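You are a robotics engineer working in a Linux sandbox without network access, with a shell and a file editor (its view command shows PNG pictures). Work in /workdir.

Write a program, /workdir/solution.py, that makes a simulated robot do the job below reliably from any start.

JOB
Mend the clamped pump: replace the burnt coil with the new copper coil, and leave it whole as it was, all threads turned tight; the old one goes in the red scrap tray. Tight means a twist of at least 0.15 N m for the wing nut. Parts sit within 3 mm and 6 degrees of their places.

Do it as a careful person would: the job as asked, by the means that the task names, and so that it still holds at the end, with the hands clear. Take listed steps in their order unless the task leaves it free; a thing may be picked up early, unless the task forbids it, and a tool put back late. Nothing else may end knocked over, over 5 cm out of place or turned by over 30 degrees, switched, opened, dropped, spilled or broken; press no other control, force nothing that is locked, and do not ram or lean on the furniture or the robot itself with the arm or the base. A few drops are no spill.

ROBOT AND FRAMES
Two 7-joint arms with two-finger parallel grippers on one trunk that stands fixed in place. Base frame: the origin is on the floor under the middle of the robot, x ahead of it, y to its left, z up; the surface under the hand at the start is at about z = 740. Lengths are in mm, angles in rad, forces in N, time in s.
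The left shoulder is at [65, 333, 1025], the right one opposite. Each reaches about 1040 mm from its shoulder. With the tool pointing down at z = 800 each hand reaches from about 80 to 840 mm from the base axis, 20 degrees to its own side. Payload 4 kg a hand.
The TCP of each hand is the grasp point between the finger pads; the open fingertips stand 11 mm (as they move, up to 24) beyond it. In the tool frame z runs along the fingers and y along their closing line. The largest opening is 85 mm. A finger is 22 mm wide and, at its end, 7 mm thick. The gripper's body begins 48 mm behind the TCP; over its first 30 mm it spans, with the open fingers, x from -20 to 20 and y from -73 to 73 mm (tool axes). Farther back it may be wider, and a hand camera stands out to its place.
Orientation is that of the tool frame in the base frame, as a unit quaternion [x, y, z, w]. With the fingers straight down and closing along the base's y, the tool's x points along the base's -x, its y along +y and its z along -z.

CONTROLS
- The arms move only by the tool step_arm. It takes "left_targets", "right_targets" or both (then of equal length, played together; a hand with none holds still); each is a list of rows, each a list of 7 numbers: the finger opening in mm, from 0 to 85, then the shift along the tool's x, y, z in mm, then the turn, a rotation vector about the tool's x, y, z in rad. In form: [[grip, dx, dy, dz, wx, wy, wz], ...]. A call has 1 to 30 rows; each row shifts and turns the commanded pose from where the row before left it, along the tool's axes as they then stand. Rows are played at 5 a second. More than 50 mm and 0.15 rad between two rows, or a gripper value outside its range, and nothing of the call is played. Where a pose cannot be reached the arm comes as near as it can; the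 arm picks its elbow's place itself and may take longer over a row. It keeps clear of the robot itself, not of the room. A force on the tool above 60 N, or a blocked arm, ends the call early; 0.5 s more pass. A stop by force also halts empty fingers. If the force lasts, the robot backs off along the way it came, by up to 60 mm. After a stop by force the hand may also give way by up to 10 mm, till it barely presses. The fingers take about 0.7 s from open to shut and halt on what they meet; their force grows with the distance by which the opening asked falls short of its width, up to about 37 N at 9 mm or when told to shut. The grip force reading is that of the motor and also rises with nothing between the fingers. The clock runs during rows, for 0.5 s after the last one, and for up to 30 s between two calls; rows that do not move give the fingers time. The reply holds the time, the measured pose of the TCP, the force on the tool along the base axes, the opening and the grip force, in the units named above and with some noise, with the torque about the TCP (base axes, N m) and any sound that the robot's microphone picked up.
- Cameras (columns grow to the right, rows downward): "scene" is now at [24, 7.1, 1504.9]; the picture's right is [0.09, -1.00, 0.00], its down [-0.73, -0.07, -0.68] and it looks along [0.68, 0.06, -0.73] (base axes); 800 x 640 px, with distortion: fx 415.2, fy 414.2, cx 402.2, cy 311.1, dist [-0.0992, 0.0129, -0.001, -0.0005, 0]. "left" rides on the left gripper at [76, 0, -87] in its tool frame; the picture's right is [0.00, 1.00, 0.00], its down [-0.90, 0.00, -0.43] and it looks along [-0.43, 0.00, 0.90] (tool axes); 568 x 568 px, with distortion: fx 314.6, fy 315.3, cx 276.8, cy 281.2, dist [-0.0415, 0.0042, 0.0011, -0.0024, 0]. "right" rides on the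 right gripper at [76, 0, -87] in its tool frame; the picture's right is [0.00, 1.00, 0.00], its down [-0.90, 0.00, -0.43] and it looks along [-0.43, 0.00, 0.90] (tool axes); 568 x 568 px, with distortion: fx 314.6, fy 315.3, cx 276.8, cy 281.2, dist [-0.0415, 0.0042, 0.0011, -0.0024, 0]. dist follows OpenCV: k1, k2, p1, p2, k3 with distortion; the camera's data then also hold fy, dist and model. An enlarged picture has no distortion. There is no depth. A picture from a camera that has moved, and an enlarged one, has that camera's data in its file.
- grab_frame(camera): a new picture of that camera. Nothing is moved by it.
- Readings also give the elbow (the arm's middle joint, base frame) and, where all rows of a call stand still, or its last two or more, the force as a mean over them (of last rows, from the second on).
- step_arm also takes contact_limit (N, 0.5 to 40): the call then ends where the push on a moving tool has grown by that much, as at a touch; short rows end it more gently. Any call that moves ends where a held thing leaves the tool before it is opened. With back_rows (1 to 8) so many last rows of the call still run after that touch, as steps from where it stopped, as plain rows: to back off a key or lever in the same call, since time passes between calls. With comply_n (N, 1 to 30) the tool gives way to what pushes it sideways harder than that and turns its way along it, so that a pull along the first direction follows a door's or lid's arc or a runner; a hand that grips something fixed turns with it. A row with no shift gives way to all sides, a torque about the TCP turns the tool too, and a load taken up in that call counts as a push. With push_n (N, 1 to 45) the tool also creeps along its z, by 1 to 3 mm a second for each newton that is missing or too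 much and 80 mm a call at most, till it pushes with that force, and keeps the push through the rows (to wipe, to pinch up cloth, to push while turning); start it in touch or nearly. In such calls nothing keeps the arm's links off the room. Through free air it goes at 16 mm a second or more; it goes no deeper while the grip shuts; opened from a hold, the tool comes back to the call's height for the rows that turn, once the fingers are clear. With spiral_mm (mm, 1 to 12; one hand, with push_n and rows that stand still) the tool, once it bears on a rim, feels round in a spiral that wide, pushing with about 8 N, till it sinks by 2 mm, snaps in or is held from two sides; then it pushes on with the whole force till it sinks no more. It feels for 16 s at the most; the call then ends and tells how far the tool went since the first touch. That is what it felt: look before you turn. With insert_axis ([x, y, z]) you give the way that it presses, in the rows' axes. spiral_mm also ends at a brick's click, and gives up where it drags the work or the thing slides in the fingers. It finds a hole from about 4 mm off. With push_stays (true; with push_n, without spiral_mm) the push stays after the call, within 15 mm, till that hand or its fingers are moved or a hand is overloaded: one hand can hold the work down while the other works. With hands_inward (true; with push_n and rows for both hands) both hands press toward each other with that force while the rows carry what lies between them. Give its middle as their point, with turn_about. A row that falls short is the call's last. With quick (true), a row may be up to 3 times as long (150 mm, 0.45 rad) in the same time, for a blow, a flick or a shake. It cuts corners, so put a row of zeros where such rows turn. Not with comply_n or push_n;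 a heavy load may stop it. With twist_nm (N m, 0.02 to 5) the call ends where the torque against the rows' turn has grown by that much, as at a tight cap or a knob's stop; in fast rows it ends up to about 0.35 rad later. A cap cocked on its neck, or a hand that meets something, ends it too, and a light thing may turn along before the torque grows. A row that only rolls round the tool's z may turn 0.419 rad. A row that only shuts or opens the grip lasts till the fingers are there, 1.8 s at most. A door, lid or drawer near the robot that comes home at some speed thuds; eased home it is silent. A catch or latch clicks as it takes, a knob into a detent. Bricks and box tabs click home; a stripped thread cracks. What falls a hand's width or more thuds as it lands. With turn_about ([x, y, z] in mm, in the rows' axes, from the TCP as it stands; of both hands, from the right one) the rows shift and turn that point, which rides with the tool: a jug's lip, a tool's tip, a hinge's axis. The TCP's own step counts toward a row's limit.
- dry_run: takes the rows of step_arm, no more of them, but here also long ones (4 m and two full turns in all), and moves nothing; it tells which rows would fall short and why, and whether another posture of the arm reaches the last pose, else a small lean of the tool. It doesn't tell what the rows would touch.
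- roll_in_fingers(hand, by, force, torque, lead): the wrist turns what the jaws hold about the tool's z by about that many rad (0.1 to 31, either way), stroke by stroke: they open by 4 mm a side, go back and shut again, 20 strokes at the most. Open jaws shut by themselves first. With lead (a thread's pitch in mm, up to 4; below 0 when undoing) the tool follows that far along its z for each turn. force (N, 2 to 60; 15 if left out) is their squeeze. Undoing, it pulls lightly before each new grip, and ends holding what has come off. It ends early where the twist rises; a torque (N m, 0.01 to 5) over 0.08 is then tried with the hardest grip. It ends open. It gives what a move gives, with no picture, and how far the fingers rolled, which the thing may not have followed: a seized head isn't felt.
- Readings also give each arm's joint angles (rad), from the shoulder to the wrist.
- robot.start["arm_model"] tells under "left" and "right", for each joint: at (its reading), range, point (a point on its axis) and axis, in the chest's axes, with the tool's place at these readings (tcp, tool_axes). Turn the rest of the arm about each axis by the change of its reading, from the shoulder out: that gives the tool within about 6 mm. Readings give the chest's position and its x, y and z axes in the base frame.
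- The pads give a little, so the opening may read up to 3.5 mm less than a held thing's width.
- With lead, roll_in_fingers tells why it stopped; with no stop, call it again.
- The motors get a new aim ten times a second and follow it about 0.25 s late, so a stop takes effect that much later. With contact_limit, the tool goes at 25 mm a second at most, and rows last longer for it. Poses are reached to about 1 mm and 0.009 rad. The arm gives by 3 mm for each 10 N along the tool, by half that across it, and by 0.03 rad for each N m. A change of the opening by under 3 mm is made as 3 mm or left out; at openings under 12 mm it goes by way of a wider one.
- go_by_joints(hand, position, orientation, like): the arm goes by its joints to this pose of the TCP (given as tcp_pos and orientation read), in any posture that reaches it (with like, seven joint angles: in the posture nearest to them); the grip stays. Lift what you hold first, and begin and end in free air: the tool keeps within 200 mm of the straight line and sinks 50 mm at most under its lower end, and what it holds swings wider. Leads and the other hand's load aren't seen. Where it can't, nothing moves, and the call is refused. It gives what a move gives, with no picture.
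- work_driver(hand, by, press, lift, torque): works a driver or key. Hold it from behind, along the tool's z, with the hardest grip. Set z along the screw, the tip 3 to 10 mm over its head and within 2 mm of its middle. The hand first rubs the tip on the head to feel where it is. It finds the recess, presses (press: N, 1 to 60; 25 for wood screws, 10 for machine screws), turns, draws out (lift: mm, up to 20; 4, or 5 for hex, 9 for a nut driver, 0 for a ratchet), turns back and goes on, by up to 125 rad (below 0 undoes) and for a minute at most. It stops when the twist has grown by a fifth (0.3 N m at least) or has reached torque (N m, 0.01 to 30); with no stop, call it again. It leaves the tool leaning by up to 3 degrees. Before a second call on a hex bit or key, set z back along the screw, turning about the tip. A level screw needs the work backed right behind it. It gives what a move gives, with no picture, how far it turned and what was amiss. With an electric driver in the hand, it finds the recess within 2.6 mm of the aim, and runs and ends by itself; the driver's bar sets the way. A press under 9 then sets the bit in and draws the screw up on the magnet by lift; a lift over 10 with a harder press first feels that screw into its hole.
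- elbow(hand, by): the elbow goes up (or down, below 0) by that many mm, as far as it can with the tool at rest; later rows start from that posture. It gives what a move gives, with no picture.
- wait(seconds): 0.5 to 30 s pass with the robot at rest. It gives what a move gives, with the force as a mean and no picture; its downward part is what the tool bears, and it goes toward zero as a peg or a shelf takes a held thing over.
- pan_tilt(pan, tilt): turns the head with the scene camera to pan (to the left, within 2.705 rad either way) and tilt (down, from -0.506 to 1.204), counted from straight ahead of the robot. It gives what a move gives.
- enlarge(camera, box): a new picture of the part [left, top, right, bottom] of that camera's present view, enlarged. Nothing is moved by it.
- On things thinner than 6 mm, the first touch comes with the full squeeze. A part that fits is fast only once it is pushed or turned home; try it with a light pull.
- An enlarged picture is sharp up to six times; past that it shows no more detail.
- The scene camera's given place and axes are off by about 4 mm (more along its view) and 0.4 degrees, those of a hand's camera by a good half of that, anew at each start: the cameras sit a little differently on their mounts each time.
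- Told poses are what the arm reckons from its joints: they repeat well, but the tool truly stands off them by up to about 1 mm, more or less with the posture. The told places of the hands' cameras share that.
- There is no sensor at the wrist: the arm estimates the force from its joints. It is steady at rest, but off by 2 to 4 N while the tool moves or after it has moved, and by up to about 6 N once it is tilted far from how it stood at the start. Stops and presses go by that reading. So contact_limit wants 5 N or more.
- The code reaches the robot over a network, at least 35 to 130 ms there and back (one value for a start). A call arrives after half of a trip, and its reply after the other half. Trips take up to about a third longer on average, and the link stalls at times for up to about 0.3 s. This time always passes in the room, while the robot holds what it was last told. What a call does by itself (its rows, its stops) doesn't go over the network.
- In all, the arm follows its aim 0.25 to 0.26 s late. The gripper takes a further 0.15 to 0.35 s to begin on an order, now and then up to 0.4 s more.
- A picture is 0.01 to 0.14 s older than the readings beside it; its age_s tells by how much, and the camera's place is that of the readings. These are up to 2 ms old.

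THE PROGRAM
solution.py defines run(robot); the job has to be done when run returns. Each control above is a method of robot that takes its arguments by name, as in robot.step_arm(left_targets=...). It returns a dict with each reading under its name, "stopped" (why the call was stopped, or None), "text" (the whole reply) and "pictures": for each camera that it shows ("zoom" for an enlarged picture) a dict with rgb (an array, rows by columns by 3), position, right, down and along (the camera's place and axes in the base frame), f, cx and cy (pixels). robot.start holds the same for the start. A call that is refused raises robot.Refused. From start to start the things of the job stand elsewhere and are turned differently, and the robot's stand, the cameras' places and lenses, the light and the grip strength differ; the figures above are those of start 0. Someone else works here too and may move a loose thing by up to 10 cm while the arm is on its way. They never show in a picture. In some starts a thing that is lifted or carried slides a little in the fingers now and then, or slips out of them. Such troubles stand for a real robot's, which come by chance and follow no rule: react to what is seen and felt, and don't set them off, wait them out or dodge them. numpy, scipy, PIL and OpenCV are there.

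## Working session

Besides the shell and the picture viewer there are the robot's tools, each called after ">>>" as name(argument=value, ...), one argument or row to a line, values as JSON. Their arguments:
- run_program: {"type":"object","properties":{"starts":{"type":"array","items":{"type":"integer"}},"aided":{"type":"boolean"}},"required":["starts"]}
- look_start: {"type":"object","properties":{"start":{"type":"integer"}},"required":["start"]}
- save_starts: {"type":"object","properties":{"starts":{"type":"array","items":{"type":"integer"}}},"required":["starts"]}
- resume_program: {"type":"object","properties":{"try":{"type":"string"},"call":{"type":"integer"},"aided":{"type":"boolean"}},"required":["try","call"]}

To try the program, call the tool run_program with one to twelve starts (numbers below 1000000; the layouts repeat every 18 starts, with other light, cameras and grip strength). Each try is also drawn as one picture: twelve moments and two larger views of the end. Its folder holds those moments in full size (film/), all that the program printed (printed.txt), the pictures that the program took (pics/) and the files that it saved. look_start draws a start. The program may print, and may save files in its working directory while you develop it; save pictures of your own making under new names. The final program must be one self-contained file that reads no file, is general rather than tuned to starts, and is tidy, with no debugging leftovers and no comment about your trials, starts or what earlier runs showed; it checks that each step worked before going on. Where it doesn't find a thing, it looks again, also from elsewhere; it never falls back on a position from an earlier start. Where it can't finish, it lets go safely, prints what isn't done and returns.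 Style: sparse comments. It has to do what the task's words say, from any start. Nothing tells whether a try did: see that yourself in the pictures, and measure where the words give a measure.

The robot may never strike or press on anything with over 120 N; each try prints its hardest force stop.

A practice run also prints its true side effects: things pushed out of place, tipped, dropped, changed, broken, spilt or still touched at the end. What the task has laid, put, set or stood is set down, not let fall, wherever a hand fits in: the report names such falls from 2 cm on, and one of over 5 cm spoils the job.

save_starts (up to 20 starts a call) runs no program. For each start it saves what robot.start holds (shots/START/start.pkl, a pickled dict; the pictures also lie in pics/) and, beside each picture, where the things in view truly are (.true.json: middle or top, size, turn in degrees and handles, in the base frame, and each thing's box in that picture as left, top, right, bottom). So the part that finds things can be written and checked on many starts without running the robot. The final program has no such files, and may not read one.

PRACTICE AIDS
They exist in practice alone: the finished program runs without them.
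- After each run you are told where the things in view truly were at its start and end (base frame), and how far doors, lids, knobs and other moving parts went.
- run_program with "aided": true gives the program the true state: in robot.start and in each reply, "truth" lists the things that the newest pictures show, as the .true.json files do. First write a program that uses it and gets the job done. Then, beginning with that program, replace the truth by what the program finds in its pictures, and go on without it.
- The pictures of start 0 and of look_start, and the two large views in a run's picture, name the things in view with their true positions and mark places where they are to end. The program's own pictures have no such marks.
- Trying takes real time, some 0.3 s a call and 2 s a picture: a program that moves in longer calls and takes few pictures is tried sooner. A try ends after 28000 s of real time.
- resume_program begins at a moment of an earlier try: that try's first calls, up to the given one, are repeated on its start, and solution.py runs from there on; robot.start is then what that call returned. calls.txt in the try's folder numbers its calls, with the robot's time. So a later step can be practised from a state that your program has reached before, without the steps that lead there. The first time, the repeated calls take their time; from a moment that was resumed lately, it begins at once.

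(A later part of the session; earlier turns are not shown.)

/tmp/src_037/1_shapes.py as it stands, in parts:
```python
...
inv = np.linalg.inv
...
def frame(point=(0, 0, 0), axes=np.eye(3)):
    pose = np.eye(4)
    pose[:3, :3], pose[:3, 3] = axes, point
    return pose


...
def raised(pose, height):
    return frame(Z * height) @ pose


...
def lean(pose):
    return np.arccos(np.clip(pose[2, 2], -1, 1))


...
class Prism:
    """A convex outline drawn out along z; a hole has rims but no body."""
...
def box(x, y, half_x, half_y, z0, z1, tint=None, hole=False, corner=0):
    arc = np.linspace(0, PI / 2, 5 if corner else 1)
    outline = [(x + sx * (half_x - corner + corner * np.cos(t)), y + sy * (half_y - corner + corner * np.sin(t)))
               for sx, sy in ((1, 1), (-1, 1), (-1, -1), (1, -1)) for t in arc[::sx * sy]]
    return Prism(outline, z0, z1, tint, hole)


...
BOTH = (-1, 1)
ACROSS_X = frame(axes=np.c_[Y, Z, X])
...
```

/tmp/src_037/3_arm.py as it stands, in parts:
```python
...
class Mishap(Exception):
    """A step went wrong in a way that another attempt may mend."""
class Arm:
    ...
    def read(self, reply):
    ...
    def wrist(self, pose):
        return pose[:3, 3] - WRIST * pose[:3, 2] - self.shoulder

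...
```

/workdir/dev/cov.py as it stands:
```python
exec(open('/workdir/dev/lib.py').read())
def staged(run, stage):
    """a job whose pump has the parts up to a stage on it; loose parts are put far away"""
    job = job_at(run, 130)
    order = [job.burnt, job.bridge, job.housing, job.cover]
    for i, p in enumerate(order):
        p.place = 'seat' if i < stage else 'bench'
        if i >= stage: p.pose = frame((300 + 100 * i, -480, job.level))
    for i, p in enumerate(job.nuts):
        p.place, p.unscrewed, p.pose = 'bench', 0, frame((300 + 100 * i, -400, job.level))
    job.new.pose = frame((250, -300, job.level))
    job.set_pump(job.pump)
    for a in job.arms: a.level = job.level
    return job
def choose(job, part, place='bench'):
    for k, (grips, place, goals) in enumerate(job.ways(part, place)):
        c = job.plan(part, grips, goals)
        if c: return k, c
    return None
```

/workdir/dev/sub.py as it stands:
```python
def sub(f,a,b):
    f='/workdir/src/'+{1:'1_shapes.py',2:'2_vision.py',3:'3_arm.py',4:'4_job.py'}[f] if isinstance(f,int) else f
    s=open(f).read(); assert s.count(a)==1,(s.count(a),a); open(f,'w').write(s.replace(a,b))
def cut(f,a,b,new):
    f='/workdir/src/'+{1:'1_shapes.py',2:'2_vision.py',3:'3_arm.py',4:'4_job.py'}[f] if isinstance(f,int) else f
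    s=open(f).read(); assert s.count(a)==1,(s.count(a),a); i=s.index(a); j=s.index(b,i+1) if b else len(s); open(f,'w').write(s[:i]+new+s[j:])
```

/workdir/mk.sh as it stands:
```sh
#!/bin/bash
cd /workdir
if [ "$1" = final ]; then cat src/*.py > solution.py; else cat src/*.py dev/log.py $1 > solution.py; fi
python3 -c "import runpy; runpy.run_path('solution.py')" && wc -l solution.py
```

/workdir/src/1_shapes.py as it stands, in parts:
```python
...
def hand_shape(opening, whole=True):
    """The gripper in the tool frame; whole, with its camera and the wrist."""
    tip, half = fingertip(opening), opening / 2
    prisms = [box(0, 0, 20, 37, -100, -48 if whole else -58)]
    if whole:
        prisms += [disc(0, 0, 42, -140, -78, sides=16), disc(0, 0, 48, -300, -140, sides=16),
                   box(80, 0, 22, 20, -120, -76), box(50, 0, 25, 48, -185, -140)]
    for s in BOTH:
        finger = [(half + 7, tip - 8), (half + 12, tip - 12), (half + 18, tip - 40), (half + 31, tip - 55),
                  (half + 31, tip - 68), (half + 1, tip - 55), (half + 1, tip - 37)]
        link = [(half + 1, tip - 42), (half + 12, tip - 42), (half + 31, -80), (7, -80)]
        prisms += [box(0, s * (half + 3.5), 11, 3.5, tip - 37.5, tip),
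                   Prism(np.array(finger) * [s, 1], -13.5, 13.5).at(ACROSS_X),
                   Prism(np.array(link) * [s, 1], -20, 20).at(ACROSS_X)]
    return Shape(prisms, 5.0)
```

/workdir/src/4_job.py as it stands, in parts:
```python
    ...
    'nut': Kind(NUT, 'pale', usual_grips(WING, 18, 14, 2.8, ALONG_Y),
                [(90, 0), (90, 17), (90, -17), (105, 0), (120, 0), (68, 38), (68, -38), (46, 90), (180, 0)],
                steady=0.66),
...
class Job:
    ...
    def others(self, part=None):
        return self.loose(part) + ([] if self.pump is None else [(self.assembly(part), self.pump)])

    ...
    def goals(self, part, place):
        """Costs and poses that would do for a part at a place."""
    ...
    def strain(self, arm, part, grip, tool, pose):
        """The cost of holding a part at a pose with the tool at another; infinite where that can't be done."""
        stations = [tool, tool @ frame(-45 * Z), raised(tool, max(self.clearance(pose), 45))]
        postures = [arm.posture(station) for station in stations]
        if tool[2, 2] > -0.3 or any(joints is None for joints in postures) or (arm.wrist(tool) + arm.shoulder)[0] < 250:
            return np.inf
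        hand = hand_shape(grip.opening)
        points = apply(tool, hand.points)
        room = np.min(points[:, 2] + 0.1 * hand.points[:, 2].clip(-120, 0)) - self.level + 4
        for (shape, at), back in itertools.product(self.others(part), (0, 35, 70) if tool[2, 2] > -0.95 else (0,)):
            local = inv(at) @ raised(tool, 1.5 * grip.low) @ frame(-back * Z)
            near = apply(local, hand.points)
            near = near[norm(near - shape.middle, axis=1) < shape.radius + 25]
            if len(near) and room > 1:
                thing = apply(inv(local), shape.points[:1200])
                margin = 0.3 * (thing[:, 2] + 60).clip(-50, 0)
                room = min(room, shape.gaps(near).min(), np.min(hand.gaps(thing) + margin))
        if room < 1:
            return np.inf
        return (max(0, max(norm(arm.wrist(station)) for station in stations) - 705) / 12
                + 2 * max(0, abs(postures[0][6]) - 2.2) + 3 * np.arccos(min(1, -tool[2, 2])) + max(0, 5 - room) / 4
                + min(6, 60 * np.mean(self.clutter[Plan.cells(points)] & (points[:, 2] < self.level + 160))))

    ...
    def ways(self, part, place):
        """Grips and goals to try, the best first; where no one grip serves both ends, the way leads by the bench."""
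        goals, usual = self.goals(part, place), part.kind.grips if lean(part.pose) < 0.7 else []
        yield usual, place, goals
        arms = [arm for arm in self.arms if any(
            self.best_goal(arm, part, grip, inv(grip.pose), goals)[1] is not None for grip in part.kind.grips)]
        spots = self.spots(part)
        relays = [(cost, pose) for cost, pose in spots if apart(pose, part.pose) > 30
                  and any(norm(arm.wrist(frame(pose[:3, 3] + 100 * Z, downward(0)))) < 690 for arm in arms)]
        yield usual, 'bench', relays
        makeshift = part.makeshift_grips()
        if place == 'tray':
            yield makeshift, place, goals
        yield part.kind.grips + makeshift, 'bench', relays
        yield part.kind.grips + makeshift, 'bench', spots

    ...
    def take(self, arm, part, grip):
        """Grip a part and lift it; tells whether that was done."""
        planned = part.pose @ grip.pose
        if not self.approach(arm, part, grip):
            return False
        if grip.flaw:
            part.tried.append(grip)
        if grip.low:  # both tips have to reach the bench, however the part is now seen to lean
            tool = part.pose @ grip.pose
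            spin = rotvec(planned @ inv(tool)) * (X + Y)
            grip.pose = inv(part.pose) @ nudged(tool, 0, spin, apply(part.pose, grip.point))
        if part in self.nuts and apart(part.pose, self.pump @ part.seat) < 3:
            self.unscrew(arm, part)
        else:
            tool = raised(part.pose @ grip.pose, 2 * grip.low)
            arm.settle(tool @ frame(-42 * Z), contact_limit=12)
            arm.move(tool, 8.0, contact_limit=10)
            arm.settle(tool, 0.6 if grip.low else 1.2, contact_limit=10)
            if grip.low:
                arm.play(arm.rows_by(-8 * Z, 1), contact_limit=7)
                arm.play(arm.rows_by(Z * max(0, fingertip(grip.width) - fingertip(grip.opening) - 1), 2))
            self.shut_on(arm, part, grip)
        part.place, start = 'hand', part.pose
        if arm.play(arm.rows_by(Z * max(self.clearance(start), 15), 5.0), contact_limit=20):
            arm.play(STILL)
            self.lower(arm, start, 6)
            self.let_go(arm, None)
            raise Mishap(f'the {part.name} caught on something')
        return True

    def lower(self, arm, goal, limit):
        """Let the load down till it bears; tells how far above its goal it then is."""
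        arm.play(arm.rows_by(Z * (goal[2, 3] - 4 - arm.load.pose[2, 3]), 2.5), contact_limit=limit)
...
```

```bash
cd /workdir; for d in runs/039_* ; do echo == $d; grep -h "DROP\|Stopped\|Trying\|STOOD\|STUCK\|LIES\|MISS\|WHY\|NO PLAN\|TRUE MOVED" $d/printed.txt | sed 's/  */ /g' | cut -c1-150; done
```

```text
== runs/039_start0
 124 227.9 DROP 0 [-42.8 35.9 0. ]
 146 313.2 LIES [ -67.2 -159.7 5.4] [597.8 33.4 750.4] y-32.1 l125.1 TRUE [601.0, 43.0] foot 735.0 y150.0 t120
 174 374.0 LIES [-123.3 -100. 6.1] [545.1 91.7 750.8] y2.2 l122.5 TRUE [545.0, 100.0] foot 735.0 y179.0 t120
 200 424.2 LIES [-168. -11.1 9. ] [500. 188. 739.8] y6.5 l0.0 TRUE [500.0, 188.0] foot 740.0 y6.0 t0
 200 424.2 STOOD after 2 in 196 s TRUE [500.0, 188.0] foot 740.0 y6.0 t0
 215 457.4 DROP 1 [-41.1 -64.2 0. ]
 226 470.6 LIES [-117.7 -116.7 6.3] [541.7 82.5 746.2] y-109.8 l90.8 TRUE [551.0, 83.0] foot 735.0 y-3.0 t90
 245 536.5 LIES [-155.5 -66.1 8.9] [512.8 132.5 739.7] y-45.1 l0.0 TRUE [513.0, 132.0] foot 740.0 y135.0 t0
 245 536.5 STOOD after 1 in 79 s TRUE [513.0, 132.0] foot 740.0 y135.0 t0
 261 564.2 DROP 2 [-34.1 -43.3 0. ]
 273 578.1 LIES [-194.5 -26. 5. ] [476.8 165.4 749.6] y22.3 l121.9 TRUE [475.0, 174.0] foot 735.0 y200.0 t120
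Trying again: the right wing nut slipped out of the fingers
 292 644.3 LIES [-176.9 -26.5 5.6] [488.5 163.8 745.4] y-15.5 l90.0 TRUE [492.0, 173.0] foot 735.0 y69.0 t90
 307 680.8 MISS width 0.0 for 30.3 TRUE [486.0, 146.0] foot 740.0 y84.0 t0
Trying again: the fingers missed the right wing nut
 312 687.1 LIES [-182.7 -53.1 9. ] [485.9 145.5 739.8] y83.7 l0.0 TRUE [486.0, 146.0] foot 740.0 y84.0 t0
 312 687.1 STOOD after 2 in 123 s TRUE [486.0, 146.0] foot 740.0 y84.0 t0
 328 715.0 DROP 3 [-48.2 30.9 0. ]
 332 718.4 LIES [-47.8 30.1 18.5] [620.5 229.2 749.3] y-53.4 l0.0 TRUE [621.0, 230.0] foot 750.0 y-53.0 t0
 359 773.0 LIES [-125.2 -115.6 8.9] [543.6 83.2 739.8] y-2.6 l0.0 TRUE [545.0, 83.0] foot 740.0 y-3.0 t0
 359 773.0 STOOD after 1 in 58 s TRUE [545.0, 83.0] foot 740.0 y-3.0 t0
 377 801.6 DROP 4 [-45.2 -29.7 0. ]
 384 813.9 LIES [-44.4 -29.1 18.5] [623.8 169.9 749.3] y-59.3 l0.0 TRUE [624.0, 171.0] foot 750.0 y-59.0 t0
 405 857.2 LIES [-122.7 -115.1 9. ] [545.8 83.5 739.8] y1.2 l0.0 TRUE [546.0, 84.0] foot 740.0 y0.0 t0
 405 857.2 STOOD after 1 in 56 s TRUE [546.0, 84.0] foot 740.0 y0.0 t0
 419 881.8 DROP 5 [-36.9 36.4 0. ]
 423 885.5 LIES [-37. 35.8 18.5] [630.9 234.7 749.3] y-61.1 l0.0 TRUE [631.0, 236.0] foot 750.0 y-61.0 t0
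Trying again: the right wing nut caught on something
 469 970.4 LIES [-47.9 32.2 18.5] [620.9 232.4 749.3] y-59.8 l0.0 TRUE [621.0, 233.0] foot 750.0 y-60.0 t0
 478 990.0 WHY met left at [616.3 237.3 781.7] tool z [ 20.3 -19.1 -96. ] x [-69. 66.8 -27.8] short [ 0.5 -0.1 -3.5] [ 0.2 0.1 -0.1] j [ 0.3 0.8 0.3 1
Trying again: the left hand met something on its way
 478 990.0 LIES [-47.2 32.4 18.5] [621.6 232.6 749.4] y-58.9 l0.0 TRUE [621.0, 233.0] foot 750.0 y-60.0 t0
 497 1032.4 LIES [-123.4 -115.5 9. ] [545.2 84.8 739.8] y-3.5 l0.0 TRUE [545.0, 84.0] foot 740.0 y-4.0 t0
 497 1032.4 STOOD after 3 in 151 s TRUE [545.0, 84.0] foot 740.0 y-4.0 t0
== runs/039_start11
 131 228.4 DROP 0 [-40.7 35. 0. ]
 135 231.1 LIES [-41.3 37.3 18.5] [577. 186.5 749.7] y-58.3 l0.0 TRUE [577.0, 187.0] foot 750.0 y-58.0 t0
Trying again: the right wing nut caught on something
 156 278.4 LIES [-44.5 33.8 18.5] [573.7 183. 749.7] y-60.3 l0.0 TRUE [574.0, 184.0] foot 750.0 y-60.0 t0
Trying again: the right wing nut caught on something
 178 324.7 LIES [-43.2 32.8 18.5] [575.1 182.1 749.7] y-61.3 l0.0 TRUE [575.0, 183.0] foot 750.0 y-61.0 t0
Trying again: the right wing nut caught on something
 198 369.7 LIES [-48.4 30.4 18.5] [569.8 179.7 749.7] y-61.6 l0.0 TRUE [570.0, 180.0] foot 750.0 y-62.0 t0
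 219 420.0 LIES [-158.2 -57.9 8.9] [460. 91.4 740.2] y48.2 l0.0 TRUE [459.0, 91.0] foot 740.0 y48.0 t0
 219 420.0 STOOD after 4 in 192 s TRUE [459.0, 91.0] foot 740.0 y48.0 t0
 239 451.9 DROP 1 [-36.3 71.6 0. ]
 243 454.6 LIES [-36.6 72.1 18.5] [581.7 221.3 749.7] y-27.5 l0.0 TRUE [582.0, 222.0] foot 750.0 y-28.0 t0
 270 507.5 LIES [-158.2 -58.2 9. ] [460. 91. 740.2] y49.5 l0.0 TRUE [459.0, 91.0] foot 740.0 y49.0 t0
 270 507.5 STOOD after 1 in 56 s TRUE [459.0, 91.0] foot 740.0 y49.0 t0
 284 535.0 DROP 2 [-43.1 -60.1 0. ]
 291 546.8 LIES [-41.7 -60.8 18.5] [576.9 88.7 749.7] y-64.0 l0.0 TRUE [577.0, 89.0] foot 750.0 y-64.0 t0
Trying again: the right wing nut slipped out of the fingers
 312 589.1 LIES [-145.2 -92. 3.9] [474. 66.4 744.3] y14.3 l90.8 TRUE [474.0, 58.0] foot 735.0 y266.0 t90
 328 624.8 MISS width 12.7 for 29.3 TRUE [473.0, 70.0] foot 740.0 y-67.0 t0
Trying again: the fingers missed the right wing nut
 333 629.9 LIES [-145.4 -79.7 9. ] [473.3 69.7 740.2] y-67.1 l0.0 TRUE [473.0, 70.0] foot 740.0 y-67.0 t0
 333 629.9 STOOD after 2 in 95 s TRUE [473.0, 70.0] foot 740.0 y-67.0 t0
 345 647.4 DROP 3 [-43.9 -42. 0. ]
 350 651.3 LIES [-145.9 -81.3 9. ] [472.8 68. 740.2] y-66.3 l0.0 TRUE [473.0, 69.0] foot 740.0 y-66.0 t0
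 350 651.3 STOOD after 0 in 4 s TRUE [473.0, 69.0] foot 740.0 y-66.0 t0
 366 675.8 DROP 4 [-34.9 36.7 0. ]
 370 678.5 LIES [-79.8 153.7 5.9] [536.3 294.4 746.3] y4.0 l90.5 TRUE [539.0, 303.0] foot 735.0 y75.0 t90
Trying again: the right wing nut slipped out of the fingers
 391 716.0 LIES [ 13.6 139.7 3.6] [624.1 289.6 748.2] y-92.0 l119.4 TRUE [632.0, 290.0] foot 735.0 y87.0 t120
 407 759.7 MISS width 0.0 for 30.2 TRUE [628.0, 295.0] foot 735.0 y177.0 t90
Trying again: the fingers missed the right wing nut
 412 764.1 LIES [ 9.7 144.6 4.5] [619.1 294.6 744.9] y-111.0 l90.9 TRUE [628.0, 295.0] foot 735.0 y177.0 t90
 427 796.2 MISS width 0.0 for 29.8 TRUE [586.0, 315.0] foot 735.0 y266.0 t120
Trying again: the fingers missed the right wing nut
 432 799.7 LIES [-32.3 164.6 4.2] [593.9 313.4 748.9] y-95.1 l119.4 TRUE [586.0, 315.0] foot 735.0 y266.0 t120
 462 856.3 LIES [-158.2 -69.9 5.2] [460.5 87.4 749.7] y-3.2 l118.2 TRUE [461.0, 80.0] foot 735.0 y-1.0 t120
 475 889.4 MISS width 0.0 for 30.2 TRUE [458.0, 84.0] foot 735.0 y265.0 t90
Trying again: the fingers missed the right wing nut
 480 894.8 LIES [-161. -65.2 4.8] [458.3 93.1 745.5] y14.6 l93.3 TRUE [458.0, 84.0] foot 735.0 y265.0 t90
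 497 930.8 MISS width 12.7 for 29.4 TRUE [459.0, 101.0] foot 740.0 y-71.0 t0
Trying again: the fingers missed the right wing nut
 502 935.5 LIES [-159.8 -49.4 9. ] [458.8 100. 740.2] y-70.6 l0.0 TRUE [459.0, 101.0] foot 740.0 y-71.0 t0
 502 935.5 STOOD after 6 in 260 s TRUE [459.0, 101.0] foot 740.0 y-71.0 t0
 518 959.9 DROP 5 [-43.3 35.3 0. ]
 522 963.8 LIES [-43.2 35. 18.5] [575.3 184.4 749.7] y-90.4 l0.0 TRUE [575.0, 185.0] foot 750.0 y270.0 t0
 557 1040.9 LIES [-158.9 -56.1 9.1] [460.6 94.5 740.1] y0.1 l0.0 TRUE [459.0, 94.0] foot 740.0 y0.0 t0
 557 1040.9 STOOD after 1 in 81 s TRUE [459.0, 94.0] foot 740.0 y0.0 t0
== runs/039_start12
 131 238.3 DROP 0 [-42.2 -56. 0. ]
 138 253.0 LIES [-43.7 -57.8 18.5] [623.8 -57.8 749.9] y-43.0 l0.0 TRUE [625.0, -57.0] foot 750.0 y-43.0 t0
 161 298.3 LIES [-166.5 -110.2 9. ] [ 501. -110.2 740.4] y-0.2 l0.0 TRUE [502.0, -110.0] foot 740.0 y0.0 t0
 161 298.3 STOOD after 1 in 60 s TRUE [502.0, -110.0] foot 740.0 y0.0 t0
 176 324.6 DROP 1 [-46.9 -53.5 0. ]
 185 344.8 LIES [-48.2 -98.3 5.2] [625.4 -91.7 745.6] y155.1 l90.4 TRUE [620.0, -98.0] foot 735.0 y228.0 t90
 204 383.4 MISS width 11.6 for 29.4 TRUE [627.0, -98.0] foot 740.0 y141.0 t0
Trying again: the fingers missed the right wing nut
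 212 398.0 LIES [-41.6 -98.6 9. ] [625.8 -98.6 740.4] y140.9 l0.0 TRUE [627.0, -98.0] foot 740.0 y141.0 t0
 218 410.2 WHY met right at [625.9 -98.5 811.8] tool z [ 0.5 0.2 -100. ] x [-78.1 62.5 -0.2] short [ 0.3 0.2 -35.8] [0.3 0.1 0.1] j [ 0.1 1. -0.5 1.1 
Trying again: the right hand met something on its way
 218 410.2 LIES [-41.2 -98.3 9. ] [626.2 -98.3 740.4] y141.2 l0.0 TRUE [627.0, -98.0] foot 740.0 y141.0 t0
 225 416.8 WHY met right at [627.3 -98.4 812.6] tool z [ 0.8 0.6 -100. ] x [-78.1 62.5 -0.3] short [ -0.9 0. -36.7] [0.5 0.2 0.2] j [ 0.1 1. -0.5 1.1 
Trying again: the right hand met something on its way
 225 416.8 LIES [-41. -98.3 9. ] [626.4 -98.4 740.4] y141.2 l0.0 TRUE [627.0, -98.0] foot 740.0 y141.0 t0
 230 421.8 WHY met right at [626.6 -98.6 812.2] tool z [ 0.6 0.4 -100. ] x [-78.2 62.3 -0.2] short [ -0.1 0.2 -36.2] [0.4 0.1 0.2] j [ 0.1 1. -0.5 1.1
Trying again: the right hand met something on its way
 230 421.8 LIES [-40.9 -98.4 9. ] [626.5 -98.4 740.4] y141.3 l0.0 TRUE [627.0, -98.0] foot 740.0 y141.0 t0
 237 428.2 WHY met right at [626.3 -97.8 812.8] tool z [ 0.4 0.5 -100. ] x [-77.8 62.8 0. ] short [ 0.1 -0.4 -36.8] [ 0.4 -0. -0.1] j [ 0.1 1. -0.5 1.
Trying again: the right hand met something on its way
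 237 428.2 LIES [-41. -98.2 9. ] [626.4 -98.2 740.4] y141.2 l0.0 TRUE [627.0, -98.0] foot 740.0 y141.0 t0
 241 432.9 WHY met right at [627.1 -99.5 810.9] tool z [ 1.1 0.2 -100. ] x [-77.8 62.8 -0.7] short [ -1.1 1.3 -34.9] [ 0.5 0.4 -0.1] j [ 0.1 1. -0.5 1
Trying again: the right hand met something on its way
 241 432.9 LIES [-41.4 -98.2 9. ] [626. -98.2 740.4] y141.2 l0.0 TRUE [627.0, -98.0] foot 740.0 y141.0 t0
 248 439.5 WHY met right at [626.6 -99. 810.4] tool z [ 1.2 1.1 -100. ] x [-77.9 62.6 -0.3] short [ -0.3 0.7 -34.4] [0.9 0.2 0. ] j [ 0.1 1. -0.5 1.2 
Trying again: the right hand met something on its way
 248 439.5 LIES [-41.2 -98.2 9. ] [626.3 -98.3 740.4] y141.2 l0.0 TRUE [627.0, -98.0] foot 740.0 y141.0 t0
 252 444.0 WHY met right at [626.6 -99. 810.2] tool z [ 1.1 0.7 -100. ] x [-77.9 62.6 -0.4] short [ -0.5 0.7 -34.3] [0.7 0.2 0. ] j [ 0.1 1. -0.5 1.2 
Trying again: the right hand met something on its way
 252 444.0 STOOD after 7 in 119 s TRUE [627.0, -98.0] foot 740.0 y141.0 t0
 259 450.6 WHY met right at [626.4 -99.1 810.3] tool z [ 1.1 0.7 -100. ] x [-78.6 61.8 -0.4] short [ 0.2 0.9 -34.3] [0.7 0.2 0.5] j [ 0.1 1. -0.5 1.2 
Trying again the right hand met something on its way
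 266 457.3 WHY met right at [625.7 -99.3 809.4] tool z [ 1.1 0.7 -100. ] x [-78.1 62.5 -0.4] short [ 0.5 1.1 -33.4] [0.7 0.2 0.2] j [ 0.1 1. -0.5 1.2 
Trying again the right hand met something on its way
 270 461.8 WHY met right at [627. -99.1 811.1] tool z [ 0.8 0.6 -100. ] x [-77.5 63.1 -0.3] short [ -0.7 0.8 -35.1] [ 0.6 0.2 -0.3] j [ 0.2 1. -0.5 1.
Trying again the right hand met something on its way
 277 468.5 WHY met right at [626.4 -99.3 811.1] tool z [ 0.4 0.1 -100. ] x [-78.2 62.3 -0.3] short [ 0.3 1. -35.1] [0.2 0.2 0.3] j [ 0.2 1. -0.5 1.1 0
Trying again the right hand met something on its way
 281 473.0 WHY met right at [ 627.2 -100. 809.9] tool z [ 1.1 0.7 -100. ] x [-77.5 63.1 -0.4] short [ -0.9 1.8 -33.9] [ 0.7 0.2 -0.2] j [ 0.1 1. -0.5 
Trying again the right hand met something on its way
 289 480.7 WHY met right at [626.8 -99.4 810.1] tool z [ 0.8 1. -100. ] x [-77.4 63.3 0. ] short [ -0.6 1.1 -34.1] [ 0.7 -0. -0.5] j [ 0.1 1. -0.5 1.2
Trying again the right hand met something on its way
 293 490.7 DROP 2 [-53.1 67.1 0. ]
 293 490.7 LIES [-41.3 -98.3 9. ] [626.2 -98.3 740.4] y141.2 l0.0 TRUE [627.0, -98.0] foot 740.0 y141.0 t0
 298 500.7 WHY met right at [627. -99. 811.3] tool z [ 0.7 0.8 -100. ] x [-78.2 62.3 -0. ] short [ -0.9 0.8 -35.4] [0.6 0. 0.2] j [ 0.2 1. -0.5 1.1 0.
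Trying again: the right hand met something on its way
 298 500.7 LIES [-41.4 -98.2 9. ] [626.1 -98.2 740.4] y141.3 l0.0 TRUE [627.0, -98.0] foot 740.0 y141.0 t0
 303 506.2 WHY met right at [626.4 -99. 810.3] tool z [ 1.1 0.7 -100. ] x [-78.1 62.5 -0.4] short [ -0.1 0.8 -34.4] [ 0.7 0.2 -0. ] j [ 0.2 1. -0.5 1.
Trying again: the right hand met something on its way
 303 506.2 LIES [-41.1 -98.2 9. ] [626.3 -98.2 740.4] y141.3 l0.0 TRUE [627.0, -98.0] foot 740.0 y141.0 t0
 308 511.2 WHY met right at [627.4 -98.2 812.7] tool z [ 1.1 0.7 -100. ] x [-77.9 62.6 -0.4] short [ -0.8 0.1 -36.7] [0.7 0.2 0. ] j [ 0.2 1. -0.5 1.2
Trying again: the right hand met something on its way
 308 511.2 LIES [-40.9 -98.1 9. ] [626.6 -98.1 740.4] y141.2 l0.0 TRUE [627.0, -98.0] foot 740.0 y141.0 t0
 312 515.5 WHY met right at [626.8 -99.4 811.3] tool z [ 0.4 0.5 -100. ] x [-77.9 62.6 0. ] short [ -0.3 1. -35.3] [0.4 0. 0. ] j [ 0.2 1. -0.5 1.1 0.
Trying again: the right hand met something on its way
 312 515.5 LIES [-40.9 -98.4 9. ] [626.5 -98.4 740.4] y141.2 l0.0 TRUE [627.0, -98.0] foot 740.0 y141.0 t0
 316 519.9 WHY met right at [625.9 -98.8 810.5] tool z [ 0.8 0.4 -100. ] x [-77.4 63.3 -0.4] short [ 0.3 0.4 -34.5] [ 0.4 0.2 -0.4] j [ 0.2 1. -0.5 1.
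Trying again: the right hand met something on its way
 316 519.9 LIES [-41.3 -98.4 9. ] [626.2 -98.4 740.4] y141.1 l0.0 TRUE [627.0, -98.0] foot 740.0 y141.0 t0
 323 526.5 WHY met right at [627.1 -99.2 811. ] tool z [ 1.1 0.7 -100. ] x [-77.8 62.8 -0.4] short [ -0.5 1. -35. ] [ 0.7 0.2 -0.1] j [ 0.2 1. -0.5 1.
Trying again: the right hand met something on its way
 323 526.5 LIES [-40.9 -98.2 9. ] [626.6 -98.2 740.4] y141.2 l0.0 TRUE [627.0, -98.0] foot 740.0 y141.0 t0
 327 531.0 WHY met right at [627. -98.7 812. ] tool z [ 1. 0.3 -100. ] x [-77.8 62.8 -0.6] short [ -0.6 0.5 -36. ] [ 0.5 0.3 -0.2] j [ 0.2 1. -0.5 1.1
Trying again: the right hand met something on its way
 327 531.0 LIES [-41. -98.2 9. ] [626.4 -98.2 740.4] y141.3 l0.0 TRUE [627.0, -98.0] foot 740.0 y141.0 t0
 334 537.5 WHY met right at [625.8 -98.2 811.2] tool z [ 0.5 0.9 -100. ] x [-78.2 62.3 0.1] short [ 0.6 -0. -35.2] [ 0.6 -0.1 0.3] j [ 0.2 1. -0.5 1.1
Trying again: the right hand met something on its way
 334 537.5 STOOD after 7 in 47 s TRUE [627.0, -98.0] foot 740.0 y141.0 t0
 341 544.2 WHY met right at [627.1 -98.9 811.8] tool z [ 1. 0.9 -100. ] x [-77.8 62.8 -0.2] short [ -0.2 0.5 -35.8] [0.8 0.1 0. ] j [ 0.2 1. -0.5 1.2 
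Trying again the right hand met something on its way
 345 548.5 WHY met right at [626.7 -99. 811.5] tool z [ 0.7 0.2 -100. ] x [-77.8 62.8 -0.4] short [ -0.1 0.5 -35.5] [0.3 0.2 0. ] j [ 0.2 1. -0.5 1.1 
Trying again the right hand met something on its way
 352 555.3 WHY met right at [626.6 -98.8 810.6] tool z [ 1.5 0.5 -100. ] x [-77.8 62.8 -0.8] short [ -0. 0.4 -34.6] [ 0.8 0.5 -0. ] j [ 0.2 1. -0.5 1.
Trying again the right hand met something on its way
 357 560.7 WHY met right at [626.7 -99.3 811.1] tool z [ 0.5 0.2 -100. ] x [-77.7 62.9 -0.2] short [ -0.3 1. -35.1] [ 0.3 0.1 -0.3] j [ 0.2 1. -0.5 1.
Trying again the right hand met something on its way
 362 565.8 WHY met right at [627. -98.6 812.8] tool z [ 0.2 0.6 -100. ] x [-77.7 62.9 0.2] short [ -0.5 0.1 -36.8] [ 0.3 -0.1 -0.2] j [ 0.2 1. -0.5 1.
Trying again the right hand met something on its way
 367 570.8 WHY met right at [626. -99.4 810.1] tool z [ 0. 0.6 -100. ] x [-77.7 62.9 0.4] short [ 0.2 1.1 -34.1] [ 0.3 -0.2 -0.2] j [ 0.2 1. -0.5 1.1 
Trying again the right hand met something on its way
 371 577.6 DROP 3 [-44.6 -29.2 0. ]
 371 577.6 LIES [-41.3 -98.3 9. ] [626.2 -98.3 740.4] y141.2 l0.0 TRUE [627.0, -98.0] foot 740.0 y141.0 t0
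 379 587.0 WHY met right at [626.3 -98.7 811.4] tool z [ 1.3 0.2 -100. ] x [-78.3 62.2 -0.9] short [ -0. 0.4 -35.5] [0.5 0.5 0.3] j [ 0.2 1. -0.5 1.2 
Trying again: the right hand met something on its way
 379 587.0 LIES [-41.1 -98.3 9. ] [626.3 -98.3 740.4] y141.3 l0.0 TRUE [627.0, -98.0] foot 740.0 y141.0 t0
 386 593.7 WHY met right at [625.5 -98.5 810.8] tool z [ 0.6 0.4 -100. ] x [-78.5 62. -0.2] short [ 0.7 0.4 -34.8] [0.4 0.1 0.4] j [ 0.2 1. -0.5 1.2 0
Trying again: the right hand met something on its way
 386 593.7 LIES [-41.2 -98. 9. ] [626.2 -98.1 740.4] y141.3 l0.0 TRUE [627.0, -98.0] foot 740.0 y141.0 t0
 393 600.3 WHY met right at [626.5 -98.6 810.4] tool z [ 1.4 1. -100. ] x [-77.9 62.7 -0.5] short [ -0.4 0.3 -34.4] [0.9 0.3 0. ] j [ 0.2 1. -0.5 1.2 
Trying again: the right hand met something on its way
 393 600.3 LIES [-41.3 -98.3 9. ] [626.1 -98.3 740.4] y141.2 l0.0 TRUE [627.0, -98.0] foot 740.0 y141.0 t0
 400 607.0 WHY met right at [627.2 -99.1 810.2] tool z [ 1. 1.1 -100. ] x [-78.1 62.4 -0.1] short [ -0.2 1.2 -34.2] [0.9 0.1 0.2] j [ 0.2 1. -0.5 1.2 
Trying again: the right hand met something on its way
 400 607.0 LIES [-40.5 -97.9 9. ] [627. -97.9 740.4] y141.2 l0.0 TRUE [627.0, -98.0] foot 740.0 y141.0 t0
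 404 611.5 WHY met right at [ 626.3 -100.4 808.8] tool z [ 0.7 0.2 -100. ] x [-78.1 62.4 -0.4] short [ -0.2 1.9 -32.8] [0.3 0.2 0.1] j [ 0.2 1. -0.5 1
Trying again: the right hand met something on its way
 404 611.5 LIES [-41.4 -98.5 9. ] [626.1 -98.5 740.4] y141.2 l0.0 TRUE [627.0, -98.0] foot 740.0 y141.0 t0
 409 616.6 WHY met right at [626.6 -98. 812.4] tool z [ 1.1 0.2 -100. ] x [-77.5 63.1 -0.7] short [ 0.3 -0.2 -36.4] [ 0.5 0.4 -0.3] j [ 0.2 1. -0.5 1.
Trying again: the right hand met something on its way
 409 616.6 LIES [-40.6 -98.2 9. ] [626.9 -98.2 740.4] y141.1 l0.0 TRUE [627.0, -98.0] foot 740.0 y141.0 t0
 416 623.5 WHY met right at [625.3 -98.4 810.5] tool z [ 0.1 1. -100. ] x [-77.7 62.9 0.5] short [ 1. -0.1 -34.6] [ 0.5 -0.3 -0.2] j [ 0.2 1. -0.5 1.1
Trying again: the right hand met something on its way
 416 623.5 LIES [-41.1 -98.5 9. ] [626.3 -98.5 740.4] y141.1 l0.0 TRUE [627.0, -98.0] foot 740.0 y141.0 t0
 421 628.6 WHY met right at [627.1 -99.2 811.3] tool z [ 0.4 0.5 -100. ] x [-77.7 62.9 0. ] short [ -0.7 1. -35.3] [ 0.4 -0. -0.1] j [ 0.2 1. -0.5 1.1
Trying again: the right hand met something on its way
 421 628.6 STOOD after 7 in 51 s TRUE [627.0, -98.0] foot 740.0 y141.0 t0
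 426 633.8 WHY met right at [626.9 -98.8 811.2] tool z [ 1. 0.5 -100. ] x [-78.2 62.3 -0.5] short [ -0.3 0.7 -35.2] [0.6 0.3 0.2] j [ 0.2 1. -0.5 1.2 
Trying again the right hand met something on its way
 432 639.7 WHY met right at [626.7 -98.8 811.1] tool z [ 1. 0.3 -100. ] x [-78.1 62.5 -0.6] short [ -0.3 0.7 -35.1] [0.5 0.3 0.2] j [ 0.2 1. -0.5 1.2 
Trying again the right hand met something on its way
 437 644.8 WHY met right at [626.8 -99.2 810.7] tool z [ 0.6 0.6 -100. ] x [-78.1 62.5 -0.1] short [ -0.6 0.9 -34.7] [0.5 0.1 0.1] j [ 0.2 1. -0.5 1.1
Trying again the right hand met something on its way
 442 650.0 WHY met right at [626.6 -98.7 811.3] tool z [ 0.3 0.8 -100. ] x [-77.9 62.6 0.3] short [ -0.2 0.6 -35.3] [ 0.4 -0.2 -0. ] j [ 0.2 1. -0.5 1
Trying again the right hand met something on its way
 446 654.5 WHY met right at [627.3 -99.9 810. ] tool z [ 0.8 1. -100. ] x [-78.1 62.5 0. ] short [ -0.8 1.5 -34. ] [ 0.7 -0. 0.1] j [ 0.2 1. -0.5 1.2 
Trying again the right hand met something on its way
 452 660.3 WHY met right at [627. -99.7 810.3] tool z [ 0.6 0.6 -100. ] x [-78.2 62.3 -0.1] short [ -0.6 1.3 -34.3] [0.5 0.1 0.2] j [ 0.2 1. -0.5 1.2 
Trying again the right hand met something on its way
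 456 667.9 DROP 4 [-47.8 -73.6 0. ]
 456 667.9 LIES [-41. -98.4 9. ] [626.4 -98.4 740.4] y141.3 l0.0 TRUE [627.0, -98.0] foot 740.0 y141.0 t0
 461 675.7 WHY met right at [626.8 -98. 812.8] tool z [ 0.6 0.6 -100. ] x [-78.2 62.3 -0.1] short [ -0.5 -0.2 -36.9] [0.5 0.1 0.1] j [ 0.2 1. -0.5 1.1
Trying again: the right hand met something on its way
 461 675.7 LIES [-41.1 -98.2 9. ] [626.3 -98.2 740.4] y141.4 l0.0 TRUE [627.0, -98.0] foot 740.0 y141.0 t0
 467 681.6 WHY met right at [626.7 -98.7 811.6] tool z [ 0.9 0.7 -100. ] x [-77.8 62.8 -0.2] short [ -0.2 0.5 -35.6] [ 0.7 0.1 -0.1] j [ 0.2 1. -0.5 1
Trying again: the right hand met something on its way
 467 681.6 LIES [-40.9 -98.2 9. ] [626.5 -98.2 740.4] y141.2 l0.0 TRUE [627.0, -98.0] foot 740.0 y141.0 t0
 474 688.5 WHY met right at [625.8 -98.5 809.7] tool z [ 0.8 1.6 -100. ] x [-77.8 62.8 0.4] short [ 0.4 0.2 -33.7] [ 1. -0.2 -0.1] j [ 0.2 1. -0.5 1.2
Trying again: the right hand met something on its way
 474 688.5 LIES [-41.3 -98.3 9. ] [626.2 -98.3 740.4] y141.2 l0.0 TRUE [627.0, -98.0] foot 740.0 y141.0 t0
 480 694.5 WHY met right at [626.6 -98.6 811.5] tool z [ 0.8 0.6 -100. ] x [-77.8 62.8 -0.3] short [ 0. 0.4 -35.5] [ 0.5 0.2 -0.1] j [ 0.2 1. -0.5 1.2
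Trying again: the right hand met something on its way
 480 694.5 LIES [-40.8 -98.2 9. ] [626.6 -98.2 740.4] y141.2 l0.0 TRUE [627.0, -98.0] foot 740.0 y141.0 t0
 487 701.3 WHY met right at [626. -98.9 811. ] tool z [ 0.8 -0.1 -100. ] x [-78.1 62.4 -0.7] short [ 0.2 0.7 -35. ] [0.2 0.4 0.2] j [ 0.2 1. -0.5 1.2 
Trying again: the right hand met something on its way
 487 701.3 LIES [-41.3 -98.2 9. ] [626.2 -98.2 740.4] y141.2 l0.0 TRUE [627.0, -98.0] foot 740.0 y141.0 t0
 491 705.6 WHY met right at [626.9 -98.9 811.4] tool z [ 0.9 0.7 -100. ] x [-78.2 62.3 -0.2] short [ -0.6 0.6 -35.4] [0.6 0.1 0.2] j [ 0.2 1. -0.5 1.1
Trying again: the right hand met something on its way
 491 705.6 LIES [-41.1 -98.3 9. ] [626.3 -98.3 740.4] y141.3 l0.0 TRUE [627.0, -98.0] foot 740.0 y141.0 t0
 496 710.8 WHY met right at [626.6 -99. 809.9] tool z [ 1. 0.9 -100. ] x [-78.2 62.3 -0.2] short [ -0.1 1. -33.9] [0.7 0.1 0.2] j [ 0.2 1. -0.5 1.2 0.
Trying again: the right hand met something on its way
 496 710.8 LIES [-40.9 -98. 9. ] [626.6 -98. 740.4] y141.3 l0.0 TRUE [627.0, -98.0] foot 740.0 y141.0 t0
 503 717.4 WHY met right at [626.1 -98.7 811.1] tool z [ 0.7 0.2 -100. ] x [-77.7 62.9 -0.4] short [ 0.3 0.6 -35.1] [ 0.3 0.2 -0.2] j [ 0.2 1. -0.5 1.
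Trying again: the right hand met something on its way
 503 717.4 STOOD after 7 in 50 s TRUE [627.0, -98.0] foot 740.0 y141.0 t0
 510 724.1 WHY met right at [627.1 -98.6 811.3] tool z [ 0.5 1.3 -100. ] x [-77.9 62.6 0.5] short [ -0.8 0.2 -35.3] [ 0.7 -0.3 -0.1] j [ 0.2 1. -0.5 1
Trying again the right hand met something on its way
 515 729.2 WHY met right at [626.3 -98.6 811.1] tool z [ 0.8 0.4 -100. ] x [-78.3 62.2 -0.4] short [ -0. 0.5 -35.1] [0.4 0.2 0.3] j [ 0.2 1. -0.5 1.2 
Trying again the right hand met something on its way
 522 735.6 WHY met right at [627. -98.7 812.4] tool z [ 0.5 0.2 -100. ] x [-77.7 62.9 -0.2] short [ -0.6 0.5 -36.5] [ 0.3 0.1 -0.3] j [ 0.2 1. -0.5 1.
Trying again the right hand met something on its way
 529 742.4 WHY met right at [626.1 -98.7 810.4] tool z [ 0.6 0.6 -100. ] x [-77.8 62.8 -0.1] short [ 0.2 0.5 -34.4] [0.5 0.1 0. ] j [ 0.2 1. -0.5 1.2 
Trying again the right hand met something on its way
 536 749.1 WHY met right at [626.3 -99.7 809.2] tool z [ 1.1 0.7 -100. ] x [-77.9 62.6 -0.4] short [ 0.2 1.2 -33.2] [0.7 0.2 0. ] j [ 0.2 1. -0.5 1.2 
Trying again the right hand met something on its way
 543 755.8 WHY met right at [626.1 -99. 810.1] tool z [ 0.8 1. -100. ] x [-78.1 62.5 0. ] short [ 0.1 0.6 -34.1] [ 0.7 -0. 0.1] j [ 0.2 1. -0.5 1.2 0.
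Trying again the right hand met something on its way
 547 765.3 DROP 5 [-42.8 57.3 0. ]
 547 765.3 LIES [-41.2 -98.4 9. ] [626.2 -98.4 740.4] y141.2 l0.0 TRUE [627.0, -98.0] foot 740.0 y141.0 t0
 552 775.3 WHY met right at [625.7 -98.8 809.9] tool z [ 0.8 0.6 -100. ] x [-77.9 62.6 -0.3] short [ 0.6 0.5 -33.9] [ 0.5 0.2 -0.1] j [ 0.2 1. -0.5 1.
Trying again: the right hand met something on its way
 552 775.3 LIES [-41.2 -98.3 9. ] [626.3 -98.3 740.4] y141.3 l0.0 TRUE [627.0, -98.0] foot 740.0 y141.0 t0
 559 781.8 WHY met right at [625.8 -98.7 810.5] tool z [ 0.7 0.2 -100. ] x [-77.9 62.6 -0.4] short [ 0.6 0.4 -34.5] [0.3 0.3 0.1] j [ 0.2 1. -0.5 1.2 
Trying again: the right hand met something on its way
 559 781.8 LIES [-41.1 -98.3 9. ] [626.4 -98.3 740.4] y141.1 l0.0 TRUE [627.0, -98.0] foot 740.0 y141.0 t0
 566 788.5 WHY met right at [626.8 -99.2 810.3] tool z [ 0.9 0.7 -100. ] x [-77.5 63.1 -0.2] short [ -0.5 1. -34.3] [ 0.6 0.1 -0.3] j [ 0.2 1. -0.5 1.
Trying again: the right hand met something on its way
 566 788.5 LIES [-41.1 -98.2 9. ] [626.3 -98.2 740.4] y141.2 l0.0 TRUE [627.0, -98.0] foot 740.0 y141.0 t0
 570 793.2 WHY met right at [626.7 -99.3 809.5] tool z [ 1.3 0.8 -100. ] x [-77.8 62.8 -0.5] short [ -0.5 0.8 -33.5] [ 0.8 0.3 -0.2] j [ 0.2 1. -0.5 1
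Trying again: the right hand met something on its way
 570 793.2 LIES [-41.3 -98.4 9. ] [626.2 -98.5 740.4] y141.3 l0.0 TRUE [627.0, -98.0] foot 740.0 y141.0 t0
 577 800.0 WHY met right at [626.8 -99.2 811.2] tool z [ 0.8 0.4 -100. ] x [-77.8 62.8 -0.4] short [ -0.3 0.9 -35.2] [ 0.4 0.2 -0.1] j [ 0.2 1. -0.5 1
Trying again: the right hand met something on its way
 577 800.0 LIES [-40.9 -98.3 9. ] [626.5 -98.3 740.4] y141.2 l0.0 TRUE [627.0, -98.0] foot 740.0 y141.0 t0
 582 804.9 WHY met right at [627. -98.6 812.4] tool z [ 0.5 0.2 -100. ] x [-77.8 62.8 -0.2] short [ -0.5 0.4 -36.4] [0.3 0.1 0. ] j [ 0.2 1. -0.5 1.1 
Trying again: the right hand met something on its way
 582 804.9 LIES [-40.9 -98.2 9. ] [626.5 -98.2 740.4] y141.1 l0.0 TRUE [627.0, -98.0] foot 740.0 y141.0 t0
 589 811.6 WHY met right at [626.5 -99.1 810.9] tool z [ 0.5 0.7 -100. ] x [-77.9 62.6 0.1] short [ 0.1 0.9 -34.9] [ 0.5 -0.1 0.1] j [ 0.2 1. -0.5 1.1
Trying again: the right hand met something on its way
 589 811.6 LIES [-40.9 -98.2 9. ] [626.6 -98.2 740.4] y141.1 l0.0 TRUE [627.0, -98.0] foot 740.0 y141.0 t0
 594 816.8 WHY met right at [626.6 -98.9 809.8] tool z [ 1.4 1. -100. ] x [-78.1 62.5 -0.5] short [ 0. 0.6 -33.8] [0.9 0.3 0.1] j [ 0.2 1. -0.5 1.2 0.
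Trying again: the right hand met something on its way
 594 816.8 STOOD after 7 in 52 s TRUE [627.0, -98.0] foot 740.0 y141.0 t0
== runs/039_start7
 141 250.8 DROP 0 [-35.4 -53.9 0. ]
 148 262.9 LIES [-36.6 -53.4 18.5] [581.1 -3.6 749.7] y78.7 l0.0 TRUE [581.0, -3.0] foot 750.0 y79.0 t0
 168 308.0 LIES [-152.7 -70.4 9. ] [465. -20.5 740.3] y-0.4 l0.0 TRUE [466.0, -21.0] foot 740.0 y0.0 t0
 168 308.0 STOOD after 1 in 57 s TRUE [466.0, -21.0] foot 740.0 y0.0 t0
 185 335.2 DROP 1 [-53. -30.8 0. ]
 291 714.0 LIES [-65. -25.7 7.3] [552.5 24.1 738.6] y-7.9 l6.6 TRUE [552.0, 23.0] foot 736.0 y-7.0 t21
 311 789.6 LIES [-152. -72.5 9. ] [464.7 -23.3 740.2] y-0.1 l0.0 TRUE [465.0, -23.0] foot 740.0 y0.0 t0
 311 789.6 STOOD after 1 in 454 s TRUE [465.0, -23.0] foot 740.0 y0.0 t0
 327 816.4 DROP 2 [-39.9 45.8 0. ]
 331 820.4 LIES [-40.5 45.2 18.5] [576.5 94.2 749.7] y103.2 l0.0 TRUE [577.0, 95.0] foot 750.0 y103.0 t0
Trying again: the right wing nut caught on something
 352 865.7 LIES [-46.2 42.8 18.5] [570.8 91.7 749.7] y102.0 l0.0 TRUE [571.0, 92.0] foot 750.0 y102.0 t0
 373 908.5 LIES [-152.1 -72.8 8.9] [464.6 -23.6 740.2] y44.1 l0.0 TRUE [465.0, -23.0] foot 740.0 y44.0 t0
 373 908.5 STOOD after 2 in 92 s TRUE [465.0, -23.0] foot 740.0 y44.0 t0
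 390 935.7 DROP 3 [-51.7 31.2 0. ]
 394 939.4 LIES [-36.3 28.8 15.2] [571.7 77.9 755.3] y106.4 l88.9 TRUE [581.0, 78.0] foot 745.0 y178.0 t90
 410 976.8 MISS width 15.6 for 28.4 TRUE [569.0, 83.0] foot 750.0 y142.0 t0
Trying again: the fingers missed the right wing nut
 415 984.8 LIES [-48.4 32.9 18.5] [568.6 81.8 749.7] y141.6 l0.0 TRUE [569.0, 83.0] foot 750.0 y142.0 t0
 436 1032.1 LIES [-150.9 -72.8 9. ] [465.8 -23.6 740.2] y-45.5 l0.0 TRUE [466.0, -23.0] foot 740.0 y-46.0 t0
 436 1032.1 STOOD after 2 in 96 s TRUE [466.0, -23.0] foot 740.0 y-46.0 t0
 453 1055.9 DROP 4 [-47.1 30. 0. ]
 457 1059.6 LIES [-47.7 30.6 18.5] [569.3 79.5 749.7] y-8.6 l0.0 TRUE [570.0, 80.0] foot 750.0 y-9.0 t0
 483 1109.3 LIES [-151.9 -72.9 8.9] [464.9 -23.7 740.1] y4.4 l0.0 TRUE [466.0, -23.0] foot 740.0 y5.0 t0
 483 1109.3 STOOD after 1 in 53 s TRUE [466.0, -23.0] foot 740.0 y5.0 t0
 500 1139.6 DROP 5 [-35.3 -59.6 0. ]
 507 1151.6 LIES [-36.8 -61. 18. ] [581.6 -10.7 749.3] y138.0 l6.3 TRUE [581.0, -11.0] foot 750.0 y143.0 t0
 525 1203.2 LIES [-152.7 -70.7 9. ] [465. -21.1 740.2] y0.3 l0.0 TRUE [465.0, -21.0] foot 740.0 y0.0 t0
 525 1203.2 STOOD after 1 in 64 s TRUE [465.0, -21.0] foot 740.0 y0.0 t0
```

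```bash
cd /workdir; python3 - <<'E'
exec(open('/workdir/dev/sub.py').read())
sub(1, '''    """The gripper in the tool frame; whole, with its camera and the wrist."""''',
       '''    """The gripper in the tool frame; whole, with wrist, knuckles and camera, and the room they sweep on the way in."""''')
sub(1, '''                   box(80, 0, 22, 20, -120, -76), box(50, 0, 25, 48, -185, -140)]
''', '''                   box(80, 0, 22, 20, -185, -76), box(50, 0, 25, 48, -185, -140)]
        wide = max(half + 31, 62 + half / 5)
        knuckles = np.array([(half + 31, tip - 50), (wide, tip - 85 - half / 3), (wide, -140)])
        prisms += [Prism(np.r_[knuckles, [(half + 12, -140), (half + 12, tip - 50)]] * [s, 1], -13.5, 13.5).at(ACROSS_X)
                   for s in BOTH]
''')
sub(4, '''        for (shape, at), back in itertools.product(self.others(part), (0, 35, 70) if tool[2, 2] > -0.95 else (0,)):
            local = inv(at) @ raised(tool, 1.5 * grip.low) @ frame(-back * Z)
''', '''        lifts = (1.5 * grip.low, 25, 50, 80) if tool[2, 2] > -0.99 else (1.5 * grip.low,)
        for (shape, at), lift in itertools.product(self.others(part), lifts):
            local = inv(at) @ raised(tool, lift)
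''')
sub(4, '''                margin = 0.3 * (thing[:, 2] + 60).clip(-50, 0)
''', '''                margin = 0.3 * (thing[:, 2] + 60).clip(-50, 0) * (lift < 25)
''')
sub(4, '''        if grip.flaw:
            part.tried.append(grip)
''', '''        part.tried.append(grip)
''')
sub(4, '''            raise Mishap(f'the {part.name} caught on something')
        return True
''', '''            raise Mishap(f'the {part.name} caught on something')
        if not grip.flaw:
            part.tried.remove(grip)
        return True
''')
sub(4, '''        goals, usual = self.goals(part, place), part.kind.grips if lean(part.pose) < 0.7 else []
''', '''        goals = self.goals(part, place)
        usual = [grip for grip in part.kind.grips if lean(part.pose) < 0.7 and part.tried.count(grip) < 2]
''')
sub(4, "(68, -38), (46, 90), (180, 0)]", "(68, -38), (46, 90), (20, 90), (180, 0)]")
E
./mk.sh; (python3 /tmp/b.py nut 4 60 &  python3 /tmp/b.py nut 0 60; wait)
```

```text
1830 solution.py
nut 0 upright 35/40 flaw 3.0 fail at [(-37, 36, 53), (-49, -95, 152), (-73, -90, 99), (-60, -88, 0), (-73, 43, -153)]
nut 0 lying 19/20 flaw 6.3 fail at [(-43, 4, -9)]
325 s
nut 4 upright 29/40 flaw 4.1 fail at [(-37, 36, 53), (-49, -95, 152), (-35, 21, 94), (-41, 20, -49), (-73, -90, 99), (-32, 34, -76), (-60, -88, 0), (-39, -44, 76), (-36, -28, -111), (-73, 43, -153), (-41, -18, -40)]
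nut 4 lying 15/20 flaw 6.3 fail at [(-40, -43, 90), (-37, -31, -47), (-43, 4, -9), (-44, 14, 67), (-48, -49, 155)]
395 s
```

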